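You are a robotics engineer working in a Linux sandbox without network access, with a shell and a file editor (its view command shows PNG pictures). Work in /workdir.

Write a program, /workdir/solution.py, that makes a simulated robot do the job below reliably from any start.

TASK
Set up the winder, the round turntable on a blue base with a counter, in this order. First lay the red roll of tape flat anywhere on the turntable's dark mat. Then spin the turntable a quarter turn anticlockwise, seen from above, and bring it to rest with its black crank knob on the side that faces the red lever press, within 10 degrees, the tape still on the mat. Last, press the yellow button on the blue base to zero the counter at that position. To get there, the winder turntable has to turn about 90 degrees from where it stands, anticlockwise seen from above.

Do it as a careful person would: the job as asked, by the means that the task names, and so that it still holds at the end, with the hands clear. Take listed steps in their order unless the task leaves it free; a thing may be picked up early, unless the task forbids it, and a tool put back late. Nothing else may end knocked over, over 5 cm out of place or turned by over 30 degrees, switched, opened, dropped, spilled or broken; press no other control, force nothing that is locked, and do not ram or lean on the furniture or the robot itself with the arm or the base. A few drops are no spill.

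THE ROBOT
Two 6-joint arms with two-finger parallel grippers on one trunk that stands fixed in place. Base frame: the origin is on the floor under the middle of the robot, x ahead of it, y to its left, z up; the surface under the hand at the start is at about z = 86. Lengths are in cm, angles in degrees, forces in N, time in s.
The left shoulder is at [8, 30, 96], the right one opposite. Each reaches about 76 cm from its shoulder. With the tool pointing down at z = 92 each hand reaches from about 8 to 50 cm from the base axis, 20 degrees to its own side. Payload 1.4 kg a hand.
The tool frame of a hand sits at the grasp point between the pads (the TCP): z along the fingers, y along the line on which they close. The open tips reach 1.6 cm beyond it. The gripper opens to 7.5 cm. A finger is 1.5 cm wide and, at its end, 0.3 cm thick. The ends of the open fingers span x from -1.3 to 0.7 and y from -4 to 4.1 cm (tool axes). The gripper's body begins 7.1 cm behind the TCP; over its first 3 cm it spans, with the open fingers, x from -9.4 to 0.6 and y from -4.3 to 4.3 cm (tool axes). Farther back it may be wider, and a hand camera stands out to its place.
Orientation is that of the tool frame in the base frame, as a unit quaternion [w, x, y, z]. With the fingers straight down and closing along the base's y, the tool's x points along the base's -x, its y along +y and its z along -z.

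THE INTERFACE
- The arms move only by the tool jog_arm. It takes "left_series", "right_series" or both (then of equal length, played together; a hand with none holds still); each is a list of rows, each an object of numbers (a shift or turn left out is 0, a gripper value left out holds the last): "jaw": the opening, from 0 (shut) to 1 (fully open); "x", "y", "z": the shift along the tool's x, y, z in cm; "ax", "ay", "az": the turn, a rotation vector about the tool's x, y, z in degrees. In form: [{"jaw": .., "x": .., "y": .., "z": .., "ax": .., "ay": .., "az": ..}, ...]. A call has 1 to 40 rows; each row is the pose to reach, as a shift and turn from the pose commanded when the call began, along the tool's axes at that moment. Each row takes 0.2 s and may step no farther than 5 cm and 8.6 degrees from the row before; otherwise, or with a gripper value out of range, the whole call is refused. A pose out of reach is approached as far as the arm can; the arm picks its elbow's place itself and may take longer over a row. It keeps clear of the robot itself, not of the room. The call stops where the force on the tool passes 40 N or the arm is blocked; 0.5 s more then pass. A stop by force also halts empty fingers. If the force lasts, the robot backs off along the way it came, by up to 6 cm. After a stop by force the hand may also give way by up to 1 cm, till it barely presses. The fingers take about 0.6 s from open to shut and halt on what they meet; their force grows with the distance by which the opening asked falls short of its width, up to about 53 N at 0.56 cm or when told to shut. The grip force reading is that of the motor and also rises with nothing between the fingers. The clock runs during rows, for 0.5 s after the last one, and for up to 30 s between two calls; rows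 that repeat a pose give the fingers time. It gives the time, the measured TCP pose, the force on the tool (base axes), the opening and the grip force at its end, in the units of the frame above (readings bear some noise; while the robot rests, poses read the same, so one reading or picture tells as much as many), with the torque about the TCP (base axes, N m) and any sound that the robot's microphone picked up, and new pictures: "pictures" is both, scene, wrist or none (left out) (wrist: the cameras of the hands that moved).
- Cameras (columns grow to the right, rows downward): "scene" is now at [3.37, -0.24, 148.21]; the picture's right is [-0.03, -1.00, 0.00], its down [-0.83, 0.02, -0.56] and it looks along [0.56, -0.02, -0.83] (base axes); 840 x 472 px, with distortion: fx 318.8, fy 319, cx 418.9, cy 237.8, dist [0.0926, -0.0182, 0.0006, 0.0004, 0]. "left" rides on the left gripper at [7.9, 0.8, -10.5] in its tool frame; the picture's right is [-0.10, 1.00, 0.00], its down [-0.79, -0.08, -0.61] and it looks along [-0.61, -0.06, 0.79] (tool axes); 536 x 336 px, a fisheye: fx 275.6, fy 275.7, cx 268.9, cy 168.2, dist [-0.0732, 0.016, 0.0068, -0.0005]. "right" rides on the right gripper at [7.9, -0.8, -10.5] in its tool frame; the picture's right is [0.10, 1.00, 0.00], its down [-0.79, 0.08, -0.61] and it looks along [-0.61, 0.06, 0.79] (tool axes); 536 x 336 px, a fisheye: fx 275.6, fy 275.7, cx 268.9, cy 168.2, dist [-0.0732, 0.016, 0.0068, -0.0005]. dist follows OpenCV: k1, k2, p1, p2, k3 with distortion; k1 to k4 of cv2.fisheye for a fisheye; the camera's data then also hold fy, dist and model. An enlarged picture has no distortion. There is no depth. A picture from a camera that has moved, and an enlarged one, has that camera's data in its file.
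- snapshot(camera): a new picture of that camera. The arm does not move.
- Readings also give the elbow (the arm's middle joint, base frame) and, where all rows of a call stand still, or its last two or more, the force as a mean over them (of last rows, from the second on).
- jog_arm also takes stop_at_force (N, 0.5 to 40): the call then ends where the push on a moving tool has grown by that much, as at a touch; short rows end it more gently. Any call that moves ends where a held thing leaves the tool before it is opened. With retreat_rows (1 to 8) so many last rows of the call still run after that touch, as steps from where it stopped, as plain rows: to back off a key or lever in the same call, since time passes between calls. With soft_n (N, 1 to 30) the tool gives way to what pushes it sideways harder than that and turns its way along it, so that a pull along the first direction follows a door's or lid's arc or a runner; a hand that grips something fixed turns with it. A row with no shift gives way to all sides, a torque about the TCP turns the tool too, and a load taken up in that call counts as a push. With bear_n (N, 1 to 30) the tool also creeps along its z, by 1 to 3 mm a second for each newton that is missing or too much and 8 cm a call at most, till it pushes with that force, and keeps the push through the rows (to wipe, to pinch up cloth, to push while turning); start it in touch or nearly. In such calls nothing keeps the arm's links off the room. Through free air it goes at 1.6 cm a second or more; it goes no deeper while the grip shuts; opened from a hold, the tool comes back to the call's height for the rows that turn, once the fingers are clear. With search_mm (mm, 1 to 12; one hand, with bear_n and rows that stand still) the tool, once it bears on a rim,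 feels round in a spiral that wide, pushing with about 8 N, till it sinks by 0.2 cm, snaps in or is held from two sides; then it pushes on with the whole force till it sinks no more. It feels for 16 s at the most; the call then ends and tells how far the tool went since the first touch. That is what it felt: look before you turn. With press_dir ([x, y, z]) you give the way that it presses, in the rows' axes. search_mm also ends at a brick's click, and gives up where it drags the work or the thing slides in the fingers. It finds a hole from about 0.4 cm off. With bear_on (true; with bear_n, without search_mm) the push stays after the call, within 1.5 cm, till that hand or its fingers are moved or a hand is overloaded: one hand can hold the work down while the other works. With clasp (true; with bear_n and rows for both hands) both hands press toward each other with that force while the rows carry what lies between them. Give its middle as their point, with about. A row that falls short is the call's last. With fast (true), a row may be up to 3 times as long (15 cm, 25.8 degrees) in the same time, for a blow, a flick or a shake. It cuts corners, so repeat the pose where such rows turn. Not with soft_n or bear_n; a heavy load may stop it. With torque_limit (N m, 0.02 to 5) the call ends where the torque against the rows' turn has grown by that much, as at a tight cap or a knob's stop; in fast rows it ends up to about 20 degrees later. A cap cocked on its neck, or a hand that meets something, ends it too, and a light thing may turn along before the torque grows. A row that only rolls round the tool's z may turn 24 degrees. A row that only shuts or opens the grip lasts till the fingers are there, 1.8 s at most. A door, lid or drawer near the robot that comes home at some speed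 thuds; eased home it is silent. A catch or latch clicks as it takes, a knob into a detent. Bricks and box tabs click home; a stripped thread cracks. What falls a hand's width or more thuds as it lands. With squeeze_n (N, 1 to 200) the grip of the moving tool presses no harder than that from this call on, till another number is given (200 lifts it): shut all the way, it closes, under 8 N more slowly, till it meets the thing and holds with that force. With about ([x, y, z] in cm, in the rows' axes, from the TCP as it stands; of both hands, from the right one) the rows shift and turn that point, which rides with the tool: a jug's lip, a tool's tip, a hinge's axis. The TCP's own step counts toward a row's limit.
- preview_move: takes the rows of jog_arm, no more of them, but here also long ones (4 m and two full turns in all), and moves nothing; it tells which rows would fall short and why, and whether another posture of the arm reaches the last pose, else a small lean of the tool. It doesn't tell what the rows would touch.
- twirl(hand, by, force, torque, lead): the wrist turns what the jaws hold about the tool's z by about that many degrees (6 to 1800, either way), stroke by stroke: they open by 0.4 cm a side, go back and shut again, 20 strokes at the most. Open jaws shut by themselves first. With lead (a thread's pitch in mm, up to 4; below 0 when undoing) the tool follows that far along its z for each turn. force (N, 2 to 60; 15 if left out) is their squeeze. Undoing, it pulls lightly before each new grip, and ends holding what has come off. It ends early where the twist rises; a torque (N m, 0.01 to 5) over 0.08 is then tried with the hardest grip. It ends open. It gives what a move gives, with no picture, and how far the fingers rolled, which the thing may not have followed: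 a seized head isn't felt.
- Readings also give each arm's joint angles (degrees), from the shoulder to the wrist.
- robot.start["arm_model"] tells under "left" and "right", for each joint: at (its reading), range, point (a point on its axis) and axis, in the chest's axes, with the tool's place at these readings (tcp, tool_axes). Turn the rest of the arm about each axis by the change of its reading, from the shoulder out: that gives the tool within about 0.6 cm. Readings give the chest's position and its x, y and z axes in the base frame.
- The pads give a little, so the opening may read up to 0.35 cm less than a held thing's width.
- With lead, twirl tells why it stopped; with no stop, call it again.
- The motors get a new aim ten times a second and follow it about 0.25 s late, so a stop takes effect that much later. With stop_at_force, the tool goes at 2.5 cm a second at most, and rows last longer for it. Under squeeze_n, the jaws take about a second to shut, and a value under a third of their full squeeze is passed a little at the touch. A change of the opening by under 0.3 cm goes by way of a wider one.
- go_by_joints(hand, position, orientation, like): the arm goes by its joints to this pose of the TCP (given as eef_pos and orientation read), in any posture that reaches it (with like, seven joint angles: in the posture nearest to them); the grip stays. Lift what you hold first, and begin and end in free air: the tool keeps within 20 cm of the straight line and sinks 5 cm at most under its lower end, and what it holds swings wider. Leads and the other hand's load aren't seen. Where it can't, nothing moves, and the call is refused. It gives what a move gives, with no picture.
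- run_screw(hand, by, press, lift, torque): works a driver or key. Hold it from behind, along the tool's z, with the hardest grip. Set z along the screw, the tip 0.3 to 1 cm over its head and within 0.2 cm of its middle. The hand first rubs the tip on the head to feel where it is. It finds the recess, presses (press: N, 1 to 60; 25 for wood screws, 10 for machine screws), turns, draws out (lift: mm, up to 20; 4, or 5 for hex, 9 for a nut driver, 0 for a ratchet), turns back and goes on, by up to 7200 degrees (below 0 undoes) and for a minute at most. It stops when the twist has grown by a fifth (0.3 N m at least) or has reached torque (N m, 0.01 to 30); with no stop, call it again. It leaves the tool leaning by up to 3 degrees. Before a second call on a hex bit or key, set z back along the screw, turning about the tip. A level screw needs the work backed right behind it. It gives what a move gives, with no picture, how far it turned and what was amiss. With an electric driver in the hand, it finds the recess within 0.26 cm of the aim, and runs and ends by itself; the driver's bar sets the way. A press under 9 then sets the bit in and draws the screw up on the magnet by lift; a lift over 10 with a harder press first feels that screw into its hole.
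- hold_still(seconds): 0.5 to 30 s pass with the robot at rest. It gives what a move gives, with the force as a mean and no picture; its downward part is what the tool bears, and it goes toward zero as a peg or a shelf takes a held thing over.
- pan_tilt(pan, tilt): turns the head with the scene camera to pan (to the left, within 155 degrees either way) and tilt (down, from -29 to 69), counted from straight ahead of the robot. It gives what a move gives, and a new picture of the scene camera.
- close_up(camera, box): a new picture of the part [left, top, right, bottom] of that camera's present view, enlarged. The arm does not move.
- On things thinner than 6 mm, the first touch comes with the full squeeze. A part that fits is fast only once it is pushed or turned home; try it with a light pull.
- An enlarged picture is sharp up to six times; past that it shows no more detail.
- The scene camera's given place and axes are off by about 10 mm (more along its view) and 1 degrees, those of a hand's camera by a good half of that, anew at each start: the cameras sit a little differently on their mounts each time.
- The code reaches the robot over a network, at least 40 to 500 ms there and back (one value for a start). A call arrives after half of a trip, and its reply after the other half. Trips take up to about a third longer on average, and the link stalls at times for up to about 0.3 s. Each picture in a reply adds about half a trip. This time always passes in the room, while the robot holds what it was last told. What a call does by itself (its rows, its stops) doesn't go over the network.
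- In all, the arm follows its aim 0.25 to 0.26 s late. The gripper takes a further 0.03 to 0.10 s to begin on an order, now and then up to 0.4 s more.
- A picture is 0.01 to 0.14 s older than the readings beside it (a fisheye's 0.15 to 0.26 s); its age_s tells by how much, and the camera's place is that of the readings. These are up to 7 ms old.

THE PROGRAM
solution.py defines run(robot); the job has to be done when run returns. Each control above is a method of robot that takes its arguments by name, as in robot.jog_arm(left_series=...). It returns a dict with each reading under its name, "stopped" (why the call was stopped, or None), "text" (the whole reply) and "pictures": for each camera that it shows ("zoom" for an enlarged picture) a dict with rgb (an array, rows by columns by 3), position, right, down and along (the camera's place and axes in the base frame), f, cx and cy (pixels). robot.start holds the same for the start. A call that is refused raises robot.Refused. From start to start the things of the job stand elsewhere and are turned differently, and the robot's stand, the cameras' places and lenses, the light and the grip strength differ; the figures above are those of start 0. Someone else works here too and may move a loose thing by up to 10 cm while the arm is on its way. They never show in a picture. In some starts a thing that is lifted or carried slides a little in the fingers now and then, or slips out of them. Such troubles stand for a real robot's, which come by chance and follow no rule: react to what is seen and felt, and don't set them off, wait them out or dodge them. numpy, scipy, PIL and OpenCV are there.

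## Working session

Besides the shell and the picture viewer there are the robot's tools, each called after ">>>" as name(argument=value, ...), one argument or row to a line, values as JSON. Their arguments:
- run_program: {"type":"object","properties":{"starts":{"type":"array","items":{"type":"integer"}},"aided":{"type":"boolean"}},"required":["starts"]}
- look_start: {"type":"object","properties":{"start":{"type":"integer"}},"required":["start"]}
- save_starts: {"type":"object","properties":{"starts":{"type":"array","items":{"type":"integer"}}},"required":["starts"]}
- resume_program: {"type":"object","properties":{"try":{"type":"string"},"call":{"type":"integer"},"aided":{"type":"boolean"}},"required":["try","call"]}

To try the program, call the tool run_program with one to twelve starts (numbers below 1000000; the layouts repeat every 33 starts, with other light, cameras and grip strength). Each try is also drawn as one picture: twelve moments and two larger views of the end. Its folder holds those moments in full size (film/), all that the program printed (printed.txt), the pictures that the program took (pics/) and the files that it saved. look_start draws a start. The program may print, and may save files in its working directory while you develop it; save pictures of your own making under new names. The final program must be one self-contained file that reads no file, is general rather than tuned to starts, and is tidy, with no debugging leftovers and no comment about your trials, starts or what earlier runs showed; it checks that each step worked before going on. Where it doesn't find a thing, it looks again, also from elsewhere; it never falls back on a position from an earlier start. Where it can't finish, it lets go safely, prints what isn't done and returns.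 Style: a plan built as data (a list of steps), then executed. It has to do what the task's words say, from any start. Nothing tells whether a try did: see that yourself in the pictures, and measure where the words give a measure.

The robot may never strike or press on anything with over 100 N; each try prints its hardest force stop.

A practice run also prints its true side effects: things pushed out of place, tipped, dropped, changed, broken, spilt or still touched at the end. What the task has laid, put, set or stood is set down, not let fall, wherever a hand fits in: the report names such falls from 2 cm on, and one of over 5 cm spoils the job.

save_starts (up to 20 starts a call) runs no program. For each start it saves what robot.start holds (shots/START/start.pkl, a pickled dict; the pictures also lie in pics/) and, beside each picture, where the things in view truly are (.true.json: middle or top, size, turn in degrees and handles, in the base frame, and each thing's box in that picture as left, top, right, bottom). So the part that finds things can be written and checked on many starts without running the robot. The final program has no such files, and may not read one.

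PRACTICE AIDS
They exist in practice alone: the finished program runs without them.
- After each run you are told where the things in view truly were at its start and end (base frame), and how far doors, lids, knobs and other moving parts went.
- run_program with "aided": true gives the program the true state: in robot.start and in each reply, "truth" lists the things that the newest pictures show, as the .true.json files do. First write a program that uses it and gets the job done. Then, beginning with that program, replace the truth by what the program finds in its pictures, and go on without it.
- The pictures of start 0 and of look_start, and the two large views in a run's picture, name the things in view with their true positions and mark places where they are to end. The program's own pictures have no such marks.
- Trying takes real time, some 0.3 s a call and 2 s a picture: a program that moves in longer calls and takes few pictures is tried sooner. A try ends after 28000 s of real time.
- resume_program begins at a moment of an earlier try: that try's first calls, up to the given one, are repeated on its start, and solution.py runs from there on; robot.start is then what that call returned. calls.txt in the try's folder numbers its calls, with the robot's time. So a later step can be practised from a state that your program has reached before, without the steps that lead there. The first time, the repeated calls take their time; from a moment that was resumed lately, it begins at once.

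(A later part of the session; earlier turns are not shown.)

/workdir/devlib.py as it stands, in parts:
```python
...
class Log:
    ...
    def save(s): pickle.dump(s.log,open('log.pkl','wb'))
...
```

>>> run_program(
  starts=[148,149,150,151,152,153,154,155,156,157,158,159],
)

```text
start 148: the program ran to its end; ended at 137 s after 69 calls; force stops 0; side effects: none; picture: runs/041_start148/film.png
truly, at the start (base frame, cm): insulating tape middle [38.2, 21.4, 86.9], turned 9.0 degrees; winder mat top [77.0, -7.0, 91.3], turned -90.0 degrees; winder turntable middle [76.8, -7.0, 91.0], turned to 0.0 degrees (shut 0.0, open 360.0); counter reset button middle [60.9, -10.5, 89.7], slid to -0.0 (shut 0.0, open 0.3); test splice middle [53.5, -25.0, 86.8], turned -94.0 degrees; test splice middle [53.5, -40.0, 86.8], turned -89.0 degrees; red cut wire middle [57.3, 20.5, 86.2]; black cut wire middle [58.2, 19.8, 86.2]; yellow cut wire middle [59.1, 19.1, 86.2]; cut length of spiral wrap middle [62.9, 20.5, 86.3]; black cut heat-shrink sleeve middle [56.7, 50.5, 86.4]; red cut heat-shrink sleeve middle [59.0, 48.5, 86.4]; blue cut heat-shrink sleeve middle [61.3, 46.5, 86.4]; press ram middle [66.5, -37.0, 101.5], slid to -0.0 (shut 0.0, open 3.8); blue tubing reel middle [74.5, 18.0, 87.4], turned -90.0 degrees; press lever middle [66.8, -40.6, 114.0], turned to -0.0 degrees (shut 0.0, open 70.0)
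truly, at the end (base frame, cm): insulating tape middle [83.4, -11.1, 92.3], turned 67.0 degrees; winder mat top [77.0, -7.0, 91.3], turned 1.0 degrees; winder turntable middle [77.0, -7.2, 91.0], turned to 90.7 degrees (shut 0.0, open 360.0); counter reset button middle [60.9, -10.5, 89.7], slid to -0.0 (shut 0.0, open 0.3); test splice middle [53.5, -40.0, 86.8], turned -89.0 degrees; test splice middle [53.5, -25.0, 86.8], turned -94.0 degrees; black cut heat-shrink sleeve middle [56.7, 50.5, 86.4]; press ram middle [66.5, -37.0, 101.5], slid to -0.0 (shut 0.0, open 3.8); red cut wire middle [57.3, 20.5, 86.2]; red cut heat-shrink sleeve middle [59.0, 48.5, 86.4]; black cut wire middle [58.2, 19.8, 86.2]; press lever middle [66.8, -40.6, 114.0], turned to -0.0 degrees (shut 0.0, open 70.0); blue cut heat-shrink sleeve middle [61.3, 46.5, 86.4]; yellow cut wire middle [59.1, 19.1, 86.2]; cut length of spiral wrap middle [62.9, 20.5, 86.3]
truly, parts that move: winder turntable turns from 0 (shut) to 360 (open) degrees: 0 at the start, -4.8 to 90.9 on the way, 90.7 at the end; counter reset button slides from 0 (shut) to 3 (open) mm: -0 at the start, -0 to 3 on the way, -0 at the end; press ram slides from 0 (shut) to 38 (open) mm: -0 at the start, -0 to -0 on the way, -0 at the end; press lever turns from 0 (shut) to 70 (open) degrees: -0 at the start, -0 to -0 on the way, -0 at the end
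Done.

start 149: the program ran to its end; ended at 143 s after 71 calls; force stops 0; side effects: none; picture: runs/041_start149/film.png
truly, at the start (base frame, cm): insulating tape middle [32.5, 19.7, 86.9], turned -34.0 degrees; winder mat top [77.0, -7.0, 91.3], turned -90.0 degrees; winder turntable middle [76.8, -7.0, 91.0], turned to 0.0 degrees (shut 0.0, open 360.0); counter reset button middle [60.9, -10.5, 89.7], slid to -0.0 (shut 0.0, open 0.3); test splice middle [49.0, -25.0, 86.8], turned -94.0 degrees; test splice middle [49.0, -40.0, 86.8], turned -89.0 degrees; red cut wire middle [57.3, 20.5, 86.2]; black cut wire middle [58.2, 19.8, 86.2]; yellow cut wire middle [59.1, 19.1, 86.2]; cut length of spiral wrap middle [62.9, 20.5, 86.3]; black cut heat-shrink sleeve middle [56.7, 50.5, 86.4]; red cut heat-shrink sleeve middle [59.0, 48.5, 86.4]; blue cut heat-shrink sleeve middle [61.3, 46.5, 86.4]; press ram middle [66.5, -37.0, 101.5], slid to -0.0 (shut 0.0, open 3.8); blue tubing reel middle [74.5, 18.0, 87.4], turned -90.0 degrees; press lever middle [66.8, -40.6, 114.0], turned to -0.0 degrees (shut 0.0, open 70.0)
truly, at the end (base frame, cm): insulating tape middle [82.8, -11.6, 92.3], turned 16.0 degrees; winder mat top [77.0, -7.0, 91.3], turned 1.0 degrees; winder turntable middle [77.0, -7.2, 91.0], turned to 90.5 degrees (shut 0.0, open 360.0); counter reset button middle [60.9, -10.5, 89.7], slid to -0.0 (shut 0.0, open 0.3); test splice middle [49.0, -40.0, 86.8], turned -89.0 degrees; test splice middle [49.0, -25.0, 86.8], turned -94.0 degrees; black cut heat-shrink sleeve middle [56.7, 50.5, 86.4]; red cut wire middle [57.3, 20.5, 86.2]; red cut heat-shrink sleeve middle [59.0, 48.5, 86.4]; black cut wire middle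 [58.2, 19.8, 86.2]; yellow cut wire middle [59.1, 19.1, 86.2]; blue cut heat-shrink sleeve middle [61.3, 46.5, 86.4]; press ram middle [66.5, -37.0, 101.5], slid to -0.0 (shut 0.0, open 3.8); cut length of spiral wrap middle [62.9, 20.5, 86.3]; press lever middle [66.8, -40.6, 114.0], turned to -0.0 degrees (shut 0.0, open 70.0)
truly, parts that move: winder turntable turns from 0 (shut) to 360 (open) degrees: 0 at the start, -5.2 to 90.5 on the way, 90.5 at the end; counter reset button slides from 0 (shut) to 3 (open) mm: -0 at the start, -0 to 3 on the way, -0 at the end; press ram slides from 0 (shut) to 38 (open) mm: -0 at the start, -0 to -0 on the way, -0 at the end; press lever turns from 0 (shut) to 70 (open) degrees: -0 at the start, -0 to -0 on the way, -0 at the end
Done.

start 150: the program ran to its end; ended at 137 s after 69 calls; force stops 0; side effects: none; picture: runs/041_start150/film.png
truly, at the start (base frame, cm): insulating tape middle [51.2, -4.9, 86.9], turned 28.0 degrees; winder mat top [77.0, -17.0, 91.3], turned -90.0 degrees; winder turntable middle [76.8, -17.0, 91.0], turned to 0.0 degrees (shut 0.0, open 360.0); counter reset button middle [60.9, -20.5, 89.7], slid to -0.0 (shut 0.0, open 0.3); test splice middle [51.6, -35.0, 86.8], turned -94.0 degrees; black cut heat-shrink sleeve middle [56.7, 40.5, 86.4]; red cut heat-shrink sleeve middle [59.0, 38.5, 86.4]; blue cut heat-shrink sleeve middle [61.3, 36.5, 86.4]; test splice middle [51.6, -50.0, 86.8], turned -89.0 degrees; red cut wire middle [57.3, 10.5, 86.2]; black cut wire middle [58.2, 9.8, 86.2]; yellow cut wire middle [59.1, 9.1, 86.2]; cut length of spiral wrap middle [62.9, 10.5, 86.3]; press ram middle [66.5, -47.0, 101.5], slid to -0.0 (shut 0.0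, open 3.8); blue tubing reel middle [74.5, 8.0, 87.4], turned -90.0 degrees; press lever middle [66.8, -50.6, 114.0], turned to -0.0 degrees (shut 0.0, open 70.0)
truly, at the end (base frame, cm): insulating tape middle [83.6, -19.9, 92.3], turned 97.0 degrees; winder mat top [77.0, -17.0, 91.3], turned 2.0 degrees; winder turntable middle [77.0, -17.2, 91.0], turned to 92.1 degrees (shut 0.0, open 360.0); counter reset button middle [60.9, -20.5, 89.7], slid to -0.0 (shut 0.0, open 0.3); test splice middle [51.6, -35.0, 86.8], turned -94.0 degrees; test splice middle [51.6, -50.0, 86.8], turned -89.0 degrees; black cut heat-shrink sleeve middle [56.7, 40.5, 86.4]; red cut heat-shrink sleeve middle [59.0, 38.5, 86.4]; blue cut heat-shrink sleeve middle [61.3, 36.5, 86.4]; press ram middle [66.5, -47.0, 101.5], slid to -0.0 (shut 0.0, open 3.8); red cut wire middle [57.3, 10.5, 86.2]; black cut wire middle [58.2, 9.8, 86.2]
truly, parts that move: winder turntable turns from 0 (shut) to 360 (open) degrees: 0 at the start, -3.2 to 92.3 on the way, 92.1 at the end; counter reset button slides from 0 (shut) to 3 (open) mm: -0 at the start, -0 to 3 on the way, -0 at the end; press ram slides from 0 (shut) to 38 (open) mm: -0 at the start, -0 to -0 on the way, -0 at the end; press lever turns from 0 (shut) to 70 (open) degrees: -0 at the start, -0 to -0 on the way, -0 at the end
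Done.

start 151: the program ran to its end; ended at 168 s after 89 calls; force stops 0; side effects: none; picture: runs/041_start151/film.png
truly, at the start (base frame, cm): insulating tape middle [41.6, -7.4, 86.9], turned 17.0 degrees; winder mat top [77.0, -17.0, 91.3], turned -90.0 degrees; winder turntable middle [76.8, -17.0, 91.0], turned to 0.0 degrees (shut 0.0, open 360.0); counter reset button middle [60.9, -20.5, 89.7], slid to -0.0 (shut 0.0, open 0.3); black cut heat-shrink sleeve middle [56.7, 40.5, 86.4]; red cut heat-shrink sleeve middle [59.0, 38.5, 86.4]; blue cut heat-shrink sleeve middle [61.3, 36.5, 86.4]; red cut wire middle [57.3, 10.5, 86.2]; black cut wire middle [58.2, 9.8, 86.2]; yellow cut wire middle [59.1, 9.1, 86.2]; test splice middle [57.7, -53.5, 86.8], turned -94.0 degrees; cut length of spiral wrap middle [62.9, 10.5, 86.3]; press ram middle [66.5, -47.0, 101.5], slid to -0.0 (shut 0.0, open 3.8); blue tubing reel middle [74.5, 8.0, 87.4], turned -90.0 degrees; press lever middle [66.8, -50.6, 114.0], turned to -0.0 degrees (shut 0.0, open 70.0); test splice middle [57.7, -68.5, 86.8], turned -89.0 degrees
truly, at the end (base frame, cm): insulating tape middle [82.9, -20.3, 92.3], turned 81.0 degrees; winder mat top [77.0, -17.0, 91.3], turned 0.0 degrees; winder turntable middle [77.0, -17.2, 91.0], turned to 89.9 degrees (shut 0.0, open 360.0); counter reset button middle [60.9, -20.5, 89.7], slid to -0.0 (shut 0.0, open 0.3); black cut heat-shrink sleeve middle [56.7, 40.5, 86.4]; red cut heat-shrink sleeve middle [59.0, 38.5, 86.4]; blue cut heat-shrink sleeve middle [61.3, 36.5, 86.4]; test splice middle [57.7, -53.5, 86.8], turned -94.0 degrees; press ram middle [66.5, -47.0, 101.5], slid to -0.0 (shut 0.0, open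 3.8); red cut wire middle [57.3, 10.5, 86.2]; black cut wire middle [58.2, 9.8, 86.2]; press lever middle [66.8, -50.6, 114.0], turned to -0.0 degrees (shut 0.0, open 70.0)
truly, parts that move: winder turntable turns from 0 (shut) to 360 (open) degrees: 0 at the start, -4.7 to 90.5 on the way, 89.9 at the end; counter reset button slides from 0 (shut) to 3 (open) mm: -0 at the start, -0 to 3 on the way, -0 at the end; press ram slides from 0 (shut) to 38 (open) mm: -0 at the start, -0 to -0 on the way, -0 at the end; press lever turns from 0 (shut) to 70 (open) degrees: -0 at the start, -0 to -0 on the way, -0 at the end
While trying to lay the tape flat on the mat: the tape slipped out of the fingers.
Done.

start 152: the program ran to its end; ended at 139 s after 69 calls; force stops 0; side effects: none; picture: runs/041_start152/film.png
truly, at the start (base frame, cm): insulating tape middle [47.4, -11.5, 86.9], turned 82.0 degrees; winder mat top [77.0, 3.0, 91.3], turned -90.0 degrees; winder turntable middle [76.8, 3.0, 91.0], turned to 0.0 degrees (shut 0.0, open 360.0); counter reset button middle [60.9, -0.5, 89.7], slid to -0.0 (shut 0.0, open 0.3); red cut wire middle [57.3, 30.5, 86.2]; test splice middle [57.7, -34.4, 86.8], turned -94.0 degrees; black cut wire middle [58.2, 29.8, 86.2]; yellow cut wire middle [59.1, 29.1, 86.2]; cut length of spiral wrap middle [62.9, 30.5, 86.3]; test splice middle [57.7, -49.4, 86.8], turned -89.0 degrees; press ram middle [66.5, -27.0, 101.5], slid to -0.0 (shut 0.0, open 3.8); blue cut heat-shrink sleeve middle [61.3, 56.5, 86.4]; red cut heat-shrink sleeve middle [59.0, 58.5, 86.4]; blue tubing reel middle [74.5, 28.0, 87.4], turned -90.0 degrees; black cut heat-shrink sleeve middle [56.7, 60.5, 86.4];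 press lever middle [66.8, -30.6, 114.0], turned to -0.0 degrees (shut 0.0, open 70.0)
truly, at the end (base frame, cm): insulating tape middle [71.7, -1.6, 92.3], turned -166.0 degrees; winder mat top [77.0, 3.0, 91.3], turned 1.0 degrees; winder turntable middle [77.0, 2.8, 91.0], turned to 90.8 degrees (shut 0.0, open 360.0); counter reset button middle [60.9, -0.5, 89.7], slid to -0.0 (shut 0.0, open 0.3); test splice middle [57.7, -34.4, 86.8], turned -94.0 degrees; red cut wire middle [57.3, 30.5, 86.2]; black cut wire middle [58.2, 29.8, 86.2]; test splice middle [57.7, -49.4, 86.8], turned -89.0 degrees; yellow cut wire middle [59.1, 29.1, 86.2]; press ram middle [66.5, -27.0, 101.5], slid to -0.0 (shut 0.0, open 3.8); cut length of spiral wrap middle [62.9, 30.5, 86.3]; press lever middle [66.8, -30.6, 114.0], turned to -0.0 degrees (shut 0.0, open 70.0); black cut heat-shrink sleeve middle [56.7, 60.5, 86.4]; red cut heat-shrink sleeve middle [59.0, 58.5, 86.4]; blue cut heat-shrink sleeve middle [61.3, 56.5, 86.4]
truly, parts that move: winder turntable turns from 0 (shut) to 360 (open) degrees: 0 at the start, -4 to 91.2 on the way, 90.8 at the end; counter reset button slides from 0 (shut) to 3 (open) mm: -0 at the start, -0 to 3 on the way, -0 at the end; press ram slides from 0 (shut) to 38 (open) mm: -0 at the start, -0 to -0 on the way, -0 at the end; press lever turns from 0 (shut) to 70 (open) degrees: -0 at the start, -0 to -0 on the way, -0 at the end
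Done.

start 153: the program ran to its end; ended at 133 s after 68 calls; force stops 0; side effects: none; picture: runs/041_start153/film.png
truly, at the start (base frame, cm): insulating tape middle [38.1, 24.1, 86.9], turned 13.0 degrees; winder mat top [77.0, 13.0, 91.3], turned -90.0 degrees; winder turntable middle [76.8, 13.0, 91.0], turned to 0.0 degrees (shut 0.0, open 360.0); counter reset button middle [60.9, 9.5, 89.7], slid to -0.0 (shut 0.0, open 0.3); test splice middle [48.0, -20.0, 86.8], turned -89.0 degrees; test splice middle [48.0, -5.0, 86.8], turned -94.0 degrees; red cut wire middle [57.3, 40.5, 86.2]; black cut wire middle [58.2, 39.8, 86.2]; yellow cut wire middle [59.1, 39.1, 86.2]; press ram middle [66.5, -17.0, 101.5], slid to -0.0 (shut 0.0, open 3.8); cut length of spiral wrap middle [62.9, 40.5, 86.3]; press lever middle [66.8, -20.6, 114.0], turned to -0.0 degrees (shut 0.0, open 70.0); oven tray middle [82.0, -42.3, 92.5], slid to 0.0 (shut 0.0, open 16.5); blue tubing reel middle [74.5, 38.0, 87.4], turned -90.0 degrees
truly, at the end (base frame, cm): insulating tape middle [71.3, 10.1, 92.3], turned 102.0 degrees; winder mat top [77.0, 13.0, 91.3], turned 0.0 degrees; winder turntable middle [77.0, 12.8, 91.0], turned to 90.1 degrees (shut 0.0, open 360.0); counter reset button middle [60.9, 9.5, 89.7], slid to -0.0 (shut 0.0, open 0.3); test splice middle [48.0, -20.0, 86.8], turned -89.0 degrees; red cut wire middle [57.3, 40.5, 86.2]; black cut wire middle [58.2, 39.8, 86.2]; yellow cut wire middle [59.1, 39.1, 86.2]; cut length of spiral wrap middle [62.9, 40.5, 86.3]; test splice middle [48.0, -5.0, 86.8], turned -94.0 degrees; press ram middle [66.5, -17.0, 101.5], slid to -0.0 (shut 0.0, open 3.8); press lever middle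 [66.8, -20.6, 114.0], turned to -0.0 degrees (shut 0.0, open 70.0)
truly, parts that move: winder turntable turns from 0 (shut) to 360 (open) degrees: 0 at the start, -4.2 to 90.4 on the way, 90.1 at the end; counter reset button slides from 0 (shut) to 3 (open) mm: -0 at the start, -0 to 3 on the way, -0 at the end; press ram slides from 0 (shut) to 38 (open) mm: -0 at the start, -0 to -0 on the way, -0 at the end; press lever turns from 0 (shut) to 70 (open) degrees: -0 at the start, -0 to -0 on the way, -0 at the end; oven tray slides from 0 (shut) to 165 (open) mm: 0 at the start, 0 to 0 on the way, 0 at the end
Done.

start 154: the program ran to its end; ended at 142 s after 69 calls; force stops 0; side effects: none; picture: runs/041_start154/film.png
truly, at the start (base frame, cm): insulating tape middle [43.1, -7.8, 86.9], turned 110.0 degrees; winder mat top [82.0, -17.0, 91.3], turned -90.0 degrees; winder turntable middle [81.8, -17.0, 91.0], turned to 0.0 degrees (shut 0.0, open 360.0); counter reset button middle [65.9, -20.5, 89.7], slid to -0.0 (shut 0.0, open 0.3); test splice middle [48.5, -35.0, 86.8], turned -94.0 degrees; test splice middle [48.5, -50.0, 86.8], turned -89.0 degrees; black cut heat-shrink sleeve middle [61.7, 40.5, 86.4]; red cut heat-shrink sleeve middle [64.0, 38.5, 86.4]; blue cut heat-shrink sleeve middle [66.3, 36.5, 86.4]; red cut wire middle [62.3, 10.5, 86.2]; black cut wire middle [63.2, 9.8, 86.2]; yellow cut wire middle [64.1, 9.1, 86.2]; cut length of spiral wrap middle [67.9, 10.5, 86.3]; press ram middle [71.5, -47.0, 101.5], slid to -0.0 (shut 0.0, open 3.8); spiral wrap tail middle [59.5, 69.8, 88.3]
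truly, at the end (base frame, cm): insulating tape middle [87.9, -20.8, 92.3], turned 179.0 degrees; winder mat top [82.0, -17.0, 91.3], turned -2.0 degrees; winder turntable middle [82.0, -17.2, 91.0], turned to 87.7 degrees (shut 0.0, open 360.0); counter reset button middle [65.9, -20.5, 89.7], slid to -0.0 (shut 0.0, open 0.3); test splice middle [48.5, -35.0, 86.8], turned -94.0 degrees; test splice middle [48.5, -50.0, 86.8], turned -89.0 degrees; black cut heat-shrink sleeve middle [61.7, 40.5, 86.4]; red cut heat-shrink sleeve middle [64.0, 38.5, 86.4]; blue cut heat-shrink sleeve middle [66.3, 36.5, 86.4]
truly, parts that move: winder turntable turns from 0 (shut) to 360 (open) degrees: 0 at the start, -5.1 to 87.9 on the way, 87.7 at the end; counter reset button slides from 0 (shut) to 3 (open) mm: -0 at the start, -0 to 3 on the way, -0 at the end; press ram slides from 0 (shut) to 38 (open) mm: -0 at the start, -0 to -0 on the way, -0 at the end; press lever turns from 0 (shut) to 70 (open) degrees: -0 at the start, -0 to -0 on the way, -0 at the end
Done.

start 155: the program ran to its end; ended at 170 s after 69 calls; force stops 0; side effects: none; picture: runs/041_start155/film.png
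truly, at the start (base frame, cm): insulating tape middle [46.2, -10.6, 86.9], turned 1.0 degrees; winder mat top [82.0, -12.0, 91.3], turned -90.0 degrees; winder turntable middle [81.8, -12.0, 91.0], turned to 0.0 degrees (shut 0.0, open 360.0); counter reset button middle [65.9, -15.5, 89.7], slid to -0.0 (shut 0.0, open 0.3); black cut heat-shrink sleeve middle [61.7, 45.5, 86.4]; red cut wire middle [62.3, 15.5, 86.2]; red cut heat-shrink sleeve middle [64.0, 43.5, 86.4]; black cut wire middle [63.2, 14.8, 86.2]; test splice middle [62.7, -46.5, 86.8], turned -94.0 degrees; blue cut heat-shrink sleeve middle [66.3, 41.5, 86.4]; yellow cut wire middle [64.1, 14.1, 86.2]; cut length of spiral wrap middle [67.9, 15.5, 86.3]; press ram middle [71.5, -42.0, 101.5], slid to -0.0 (shut 0.0, open 3.8); test splice middle [62.7, -61.5, 86.8], turned -89.0 degrees; blue tubing reel middle [79.5, 13.0, 87.4], turned -90.0 degrees; press lever middle [71.8, -45.6, 114.0], turned to -0.0 degrees (shut 0.0, open 70.0)
truly, at the end (base frame, cm): insulating tape middle [86.1, -17.5, 92.3], turned 102.0 degrees; winder mat top [82.0, -12.0, 91.3], turned -2.0 degrees; winder turntable middle [82.0, -12.2, 91.0], turned to 87.8 degrees (shut 0.0, open 360.0); counter reset button middle [65.9, -15.5, 89.7], slid to -0.0 (shut 0.0, open 0.3); black cut heat-shrink sleeve middle [61.7, 45.5, 86.4]; red cut heat-shrink sleeve middle [64.0, 43.5, 86.4]; test splice middle [62.7, -46.5, 86.8], turned -94.0 degrees; blue cut heat-shrink sleeve middle [66.3, 41.5, 86.4]; red cut wire middle [62.3, 15.5, 86.2]
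truly, parts that move: winder turntable turns from 0 (shut) to 360 (open) degrees: 0 at the start, -3.9 to 88 on the way, 87.8 at the end; counter reset button slides from 0 (shut) to 3 (open) mm: -0 at the start, -0 to 3 on the way, -0 at the end; press ram slides from 0 (shut) to 38 (open) mm: -0 at the start, -0 to -0 on the way, -0 at the end; press lever turns from 0 (shut) to 70 (open) degrees: -0 at the start, -0 to -0 on the way, -0 at the end
Done.

start 156: the program ran to its end; ended at 144 s after 68 calls; force stops 0; side effects: none; picture: runs/041_start156/film.png
truly, at the start (base frame, cm): insulating tape middle [43.2, -6.4, 86.9], turned 31.0 degrees; winder mat top [77.0, -17.0, 91.3], turned -90.0 degrees; winder turntable middle [76.8, -17.0, 91.0], turned to 0.0 degrees (shut 0.0, open 360.0); counter reset button middle [60.9, -20.5, 89.7], slid to -0.0 (shut 0.0, open 0.3); test splice middle [44.9, -35.0, 86.8], turned -94.0 degrees; black cut heat-shrink sleeve middle [56.7, 40.5, 86.4]; test splice middle [44.9, -50.0, 86.8], turned -89.0 degrees; red cut heat-shrink sleeve middle [59.0, 38.5, 86.4]; blue cut heat-shrink sleeve middle [61.3, 36.5, 86.4]; red cut wire middle [57.3, 10.5, 86.2]; black cut wire middle [58.2, 9.8, 86.2]; yellow cut wire middle [59.1, 9.1, 86.2]; cut length of spiral wrap middle [62.9, 10.5, 86.3]; press ram middle [66.5, -47.0, 101.5], slid to -0.0 (shut 0.0, open 3.8); blue tubing reel middle [74.5, 8.0, 87.4], turned -90.0 degrees; spiral wrap tail middle [54.5, 69.8, 88.3]
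truly, at the end (base frame, cm): insulating tape middle [83.0, -19.6, 92.3], turned 88.0 degrees; winder mat top [77.0, -17.0, 91.3], turned 1.0 degrees; winder turntable middle [77.0, -17.2, 91.0], turned to 91.0 degrees (shut 0.0, open 360.0); counter reset button middle [60.9, -20.5, 89.7], slid to -0.0 (shut 0.0, open 0.3); test splice middle [44.9, -35.0, 86.8], turned -94.0 degrees; test splice middle [44.9, -50.0, 86.8], turned -89.0 degrees; black cut heat-shrink sleeve middle [56.7, 40.5, 86.4]; red cut heat-shrink sleeve middle [59.0, 38.5, 86.4]; blue cut heat-shrink sleeve middle [61.3, 36.5, 86.4]; press ram middle [66.5, -47.0, 101.5], slid to -0.0 (shut 0.0, open 3.8); red cut wire middle [57.3, 10.5, 86.2]; black cut wire middle [58.2, 9.8, 86.2]; press lever middle [66.8, -50.6, 114.0], turned to -0.0 degrees (shut 0.0, open 70.0)
truly, parts that move: winder turntable turns from 0 (shut) to 360 (open) degrees: 0 at the start, -4.4 to 91.5 on the way, 91 at the end; counter reset button slides from 0 (shut) to 3 (open) mm: -0 at the start, -0 to 3 on the way, -0 at the end; press ram slides from 0 (shut) to 38 (open) mm: -0 at the start, -0 to -0 on the way, -0 at the end; press lever turns from 0 (shut) to 70 (open) degrees: -0 at the start, -0 to -0 on the way, -0 at the end
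Done.

start 157: the program ran to its end; ended at 171 s after 82 calls; force stops 0; side effects: none; picture: runs/041_start157/film.png
truly, at the start (base frame, cm): insulating tape middle [57.5, -24.0, 86.9], turned -130.0 degrees; winder mat top [82.0, -17.0, 91.3], turned -90.0 degrees; winder turntable middle [81.8, -17.0, 91.0], turned to 0.0 degrees (shut 0.0, open 360.0); counter reset button middle [65.9, -20.5, 89.7], slid to -0.0 (shut 0.0, open 0.3); black cut heat-shrink sleeve middle [61.7, 40.5, 86.4]; red cut heat-shrink sleeve middle [64.0, 38.5, 86.4]; blue cut heat-shrink sleeve middle [66.3, 36.5, 86.4]; test splice middle [62.7, -46.7, 86.8], turned -94.0 degrees; red cut wire middle [62.3, 10.5, 86.2]; black cut wire middle [63.2, 9.8, 86.2]; yellow cut wire middle [64.1, 9.1, 86.2]; cut length of spiral wrap middle [67.9, 10.5, 86.3]; press ram middle [71.5, -47.0, 101.5], slid to -0.0 (shut 0.0, open 3.8); test splice middle [62.7, -61.7, 86.8], turned -89.0 degrees; spiral wrap tail middle [59.5, 69.8, 88.3]
truly, at the end (base frame, cm): insulating tape middle [87.3, -22.1, 92.3], turned -31.0 degrees; winder mat top [82.0, -17.0, 91.3], turned -4.0 degrees; winder turntable middle [82.0, -17.2, 91.0], turned to 86.2 degrees (shut 0.0, open 360.0); counter reset button middle [65.9, -20.5, 89.7], slid to -0.0 (shut 0.0, open 0.3); black cut heat-shrink sleeve middle [61.7, 40.5, 86.4]; test splice middle [62.7, -46.7, 86.8], turned -94.0 degrees; red cut heat-shrink sleeve middle [64.0, 38.5, 86.4]; blue cut heat-shrink sleeve middle [66.3, 36.5, 86.4]
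truly, parts that move: winder turntable turns from 0 (shut) to 360 (open) degrees: 0 at the start, -2.4 to 86.5 on the way, 86.2 at the end; counter reset button slides from 0 (shut) to 3 (open) mm: -0 at the start, -0 to 3 on the way, -0 at the end; press ram slides from 0 (shut) to 38 (open) mm: -0 at the start, -0 to -0 on the way, -0 at the end; press lever turns from 0 (shut) to 70 (open) degrees: -0 at the start, -0 to -0 on the way, -0 at the end
Done.

start 158: the program ran to its end; ended at 155 s after 68 calls; force stops 0; side effects: none; picture: runs/041_start158/film.png
truly, at the start (base frame, cm): insulating tape middle [32.7, 11.4, 86.9], turned 97.0 degrees; winder mat top [77.0, 3.0, 91.3], turned -90.0 degrees; winder turntable middle [76.8, 3.0, 91.0], turned to 0.0 degrees (shut 0.0, open 360.0); counter reset button middle [60.9, -0.5, 89.7], slid to -0.0 (shut 0.0, open 0.3); test splice middle [53.7, -30.0, 86.8], turned -89.0 degrees; red cut wire middle [57.3, 30.5, 86.2]; black cut wire middle [58.2, 29.8, 86.2]; yellow cut wire middle [59.1, 29.1, 86.2]; test splice middle [53.7, -15.0, 86.8], turned -94.0 degrees; cut length of spiral wrap middle [62.9, 30.5, 86.3]; press ram middle [66.5, -27.0, 101.5], slid to -0.0 (shut 0.0, open 3.8); blue cut heat-shrink sleeve middle [61.3, 56.5, 86.4]; red cut heat-shrink sleeve middle [59.0, 58.5, 86.4]; blue tubing reel middle [74.5, 28.0, 87.4], turned -90.0 degrees; black cut heat-shrink sleeve middle [56.7, 60.5, 86.4]; press lever middle [66.8, -30.6, 114.0], turned to -0.0 degrees (shut 0.0, open 70.0)
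truly, at the end (base frame, cm): insulating tape middle [71.3, 0.3, 92.3], turned -154.0 degrees; winder mat top [77.0, 3.0, 91.3], turned -1.0 degrees; winder turntable middle [77.0, 2.8, 91.0], turned to 89.0 degrees (shut 0.0, open 360.0); counter reset button middle [60.9, -0.5, 89.7], slid to -0.0 (shut 0.0, open 0.3); test splice middle [53.7, -30.0, 86.8], turned -89.0 degrees; red cut wire middle [57.3, 30.5, 86.2]; black cut wire middle [58.2, 29.8, 86.2]; yellow cut wire middle [59.1, 29.1, 86.2]; test splice middle [53.7, -15.0, 86.8], turned -94.0 degrees; cut length of spiral wrap middle [62.9, 30.5, 86.3]; press ram middle [66.5, -27.0, 101.5], slid to -0.0 (shut 0.0, open 3.8); press lever middle [66.8, -30.6, 114.0], turned to -0.0 degrees (shut 0.0, open 70.0); black cut heat-shrink sleeve middle [56.7, 60.5, 86.4]; red cut heat-shrink sleeve middle [59.0, 58.5, 86.4]; blue cut heat-shrink sleeve middle [61.3, 56.5, 86.4]
truly, parts that move: winder turntable turns from 0 (shut) to 360 (open) degrees: 0 at the start, -4.9 to 89.4 on the way, 89 at the end; counter reset button slides from 0 (shut) to 3 (open) mm: -0 at the start, -0 to 3 on the way, -0 at the end; press ram slides from 0 (shut) to 38 (open) mm: -0 at the start, -0 to -0 on the way, -0 at the end; press lever turns from 0 (shut) to 70 (open) degrees: -0 at the start, -0 to -0 on the way, -0 at the end
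Done.

start 159: the program ran to its end; ended at 143 s after 68 calls; force stops 0; side effects: none; picture: runs/041_start159/film.png
truly, at the start (base frame, cm): insulating tape middle [40.0, 4.2, 86.9], turned 118.0 degrees; winder mat top [77.0, -7.0, 91.3], turned -90.0 degrees; winder turntable middle [76.8, -7.0, 91.0], turned to 0.0 degrees (shut 0.0, open 360.0); counter reset button middle [60.9, -10.5, 89.7], slid to -0.0 (shut 0.0, open 0.3); red cut wire middle [57.3, 20.5, 86.2]; test splice middle [57.7, -39.3, 86.8], turned -94.0 degrees; black cut wire middle [58.2, 19.8, 86.2]; yellow cut wire middle [59.1, 19.1, 86.2]; cut length of spiral wrap middle [62.9, 20.5, 86.3]; black cut heat-shrink sleeve middle [56.7, 50.5, 86.4]; red cut heat-shrink sleeve middle [59.0, 48.5, 86.4]; test splice middle [57.7, -54.3, 86.8], turned -89.0 degrees; press ram middle [66.5, -37.0, 101.5], slid to -0.0 (shut 0.0, open 3.8); blue tubing reel middle [74.5, 18.0, 87.4], turned -90.0 degrees; press lever middle [66.8, -40.6, 114.0], turned to -0.0 degrees (shut 0.0, open 70.0)
truly, at the end (base frame, cm): insulating tape middle [82.7, -11.2, 92.3], turned -170.0 degrees; winder mat top [77.0, -7.0, 91.3], turned 0.0 degrees; winder turntable middle [77.0, -7.2, 91.0], turned to 90.3 degrees (shut 0.0, open 360.0); counter reset button middle [60.9, -10.5, 89.7], slid to -0.0 (shut 0.0, open 0.3); test splice middle [57.7, -39.3, 86.8], turned -94.0 degrees; black cut heat-shrink sleeve middle [56.7, 50.5, 86.4]; red cut wire middle [57.3, 20.5, 86.2]; red cut heat-shrink sleeve middle [59.0, 48.5, 86.4]; black cut wire middle [58.2, 19.8, 86.2]; press ram middle [66.5, -37.0, 101.5], slid to -0.0 (shut 0.0, open 3.8); blue cut heat-shrink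 sleeve middle [61.3, 46.5, 86.4]; yellow cut wire middle [59.1, 19.1, 86.2]; test splice middle [57.7, -54.3, 86.8], turned -89.0 degrees; press lever middle [66.8, -40.6, 114.0], turned to -0.0 degrees (shut 0.0, open 70.0); cut length of spiral wrap middle [62.9, 20.5, 86.3]
truly, parts that move: winder turntable turns from 0 (shut) to 360 (open) degrees: 0 at the start, -3.8 to 90.6 on the way, 90.3 at the end; counter reset button slides from 0 (shut) to 3 (open) mm: -0 at the start, -0 to 3 on the way, -0 at the end; press ram slides from 0 (shut) to 38 (open) mm: -0 at the start, -0 to -0 on the way, -0 at the end; press lever turns from 0 (shut) to 70 (open) degrees: -0 at the start, -0 to -0 on the way, -0 at the end
Done.
```

```bash
cd /workdir && cmp solution.py runs/041_start159/solution.py && echo same && python3 - <<'E'
from PIL import Image, ImageDraw
import glob
W=Image.new('RGB',(1280,600),'black')
for i,d in enumerate(sorted(glob.glob('/workdir/runs/041_*'))):
    im=Image.open(sorted(glob.glob(d+'/pics/*zoom.png'))[-1]).convert('RGB'); im.thumbnail((318,198))
    ImageDraw.Draw(im).text((3,3),d[-3:],fill='yellow'); W.paste(im,(320*(i%4),200*(i//4)))
W.save('/workdir/ends041.png')
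E
```

```text
same
```

View /workdir/ends041.png

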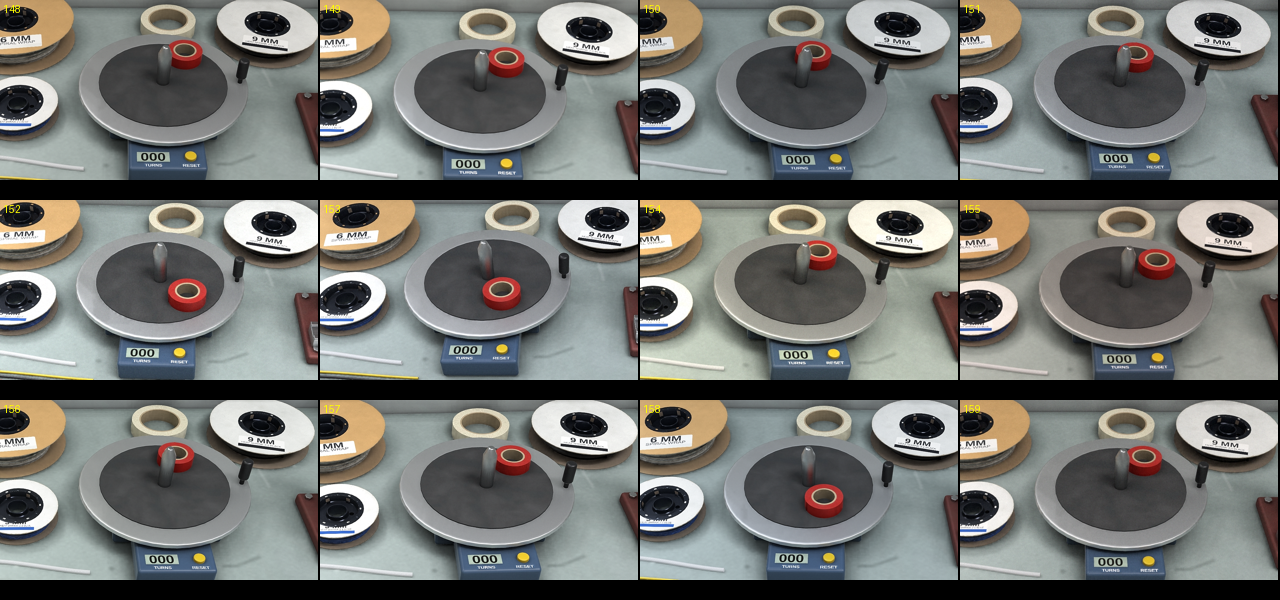

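View /workdir/runs/041_start151/film.png

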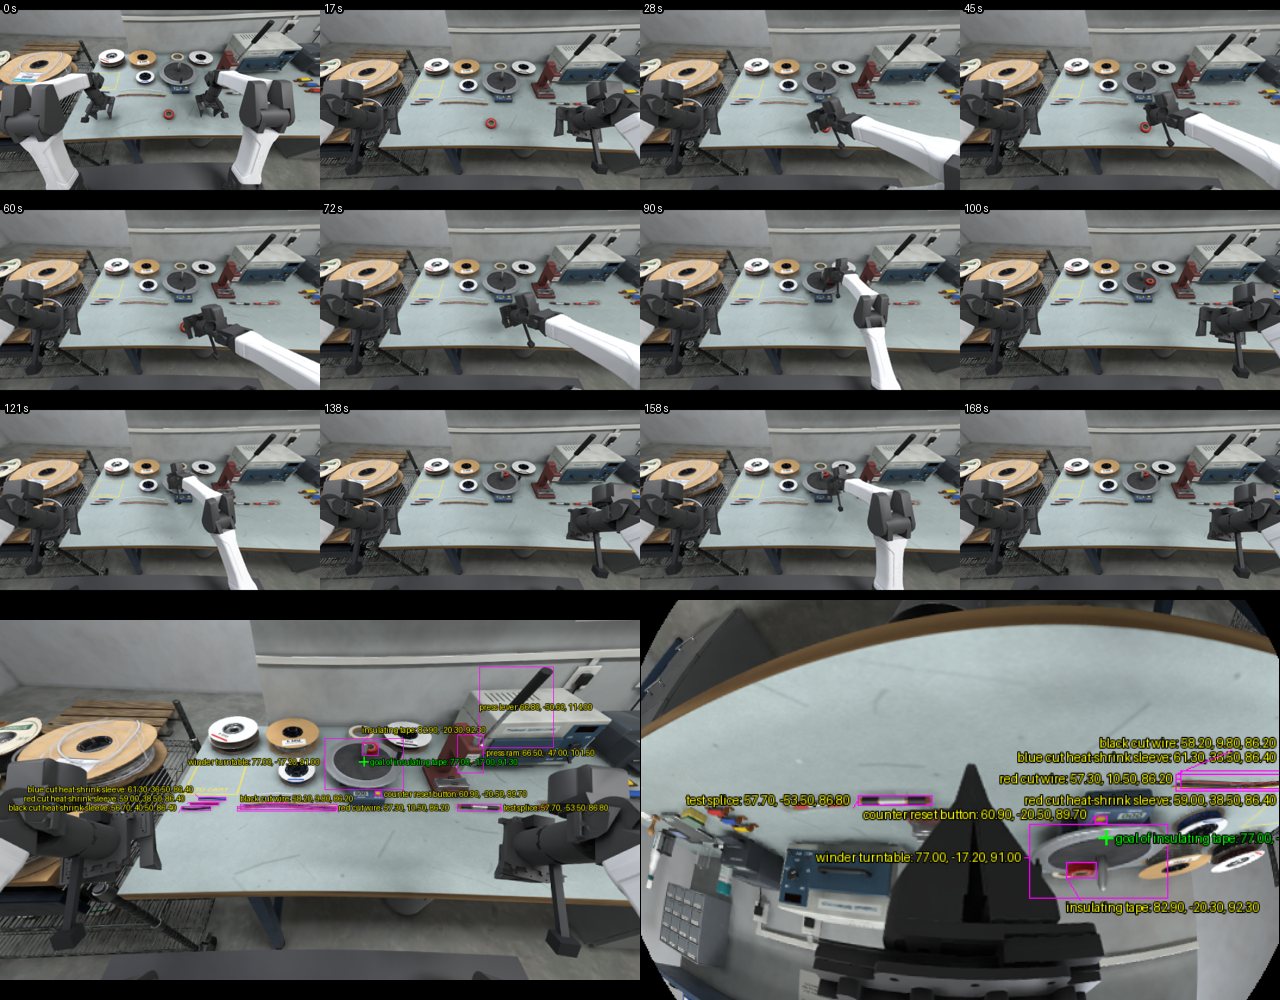

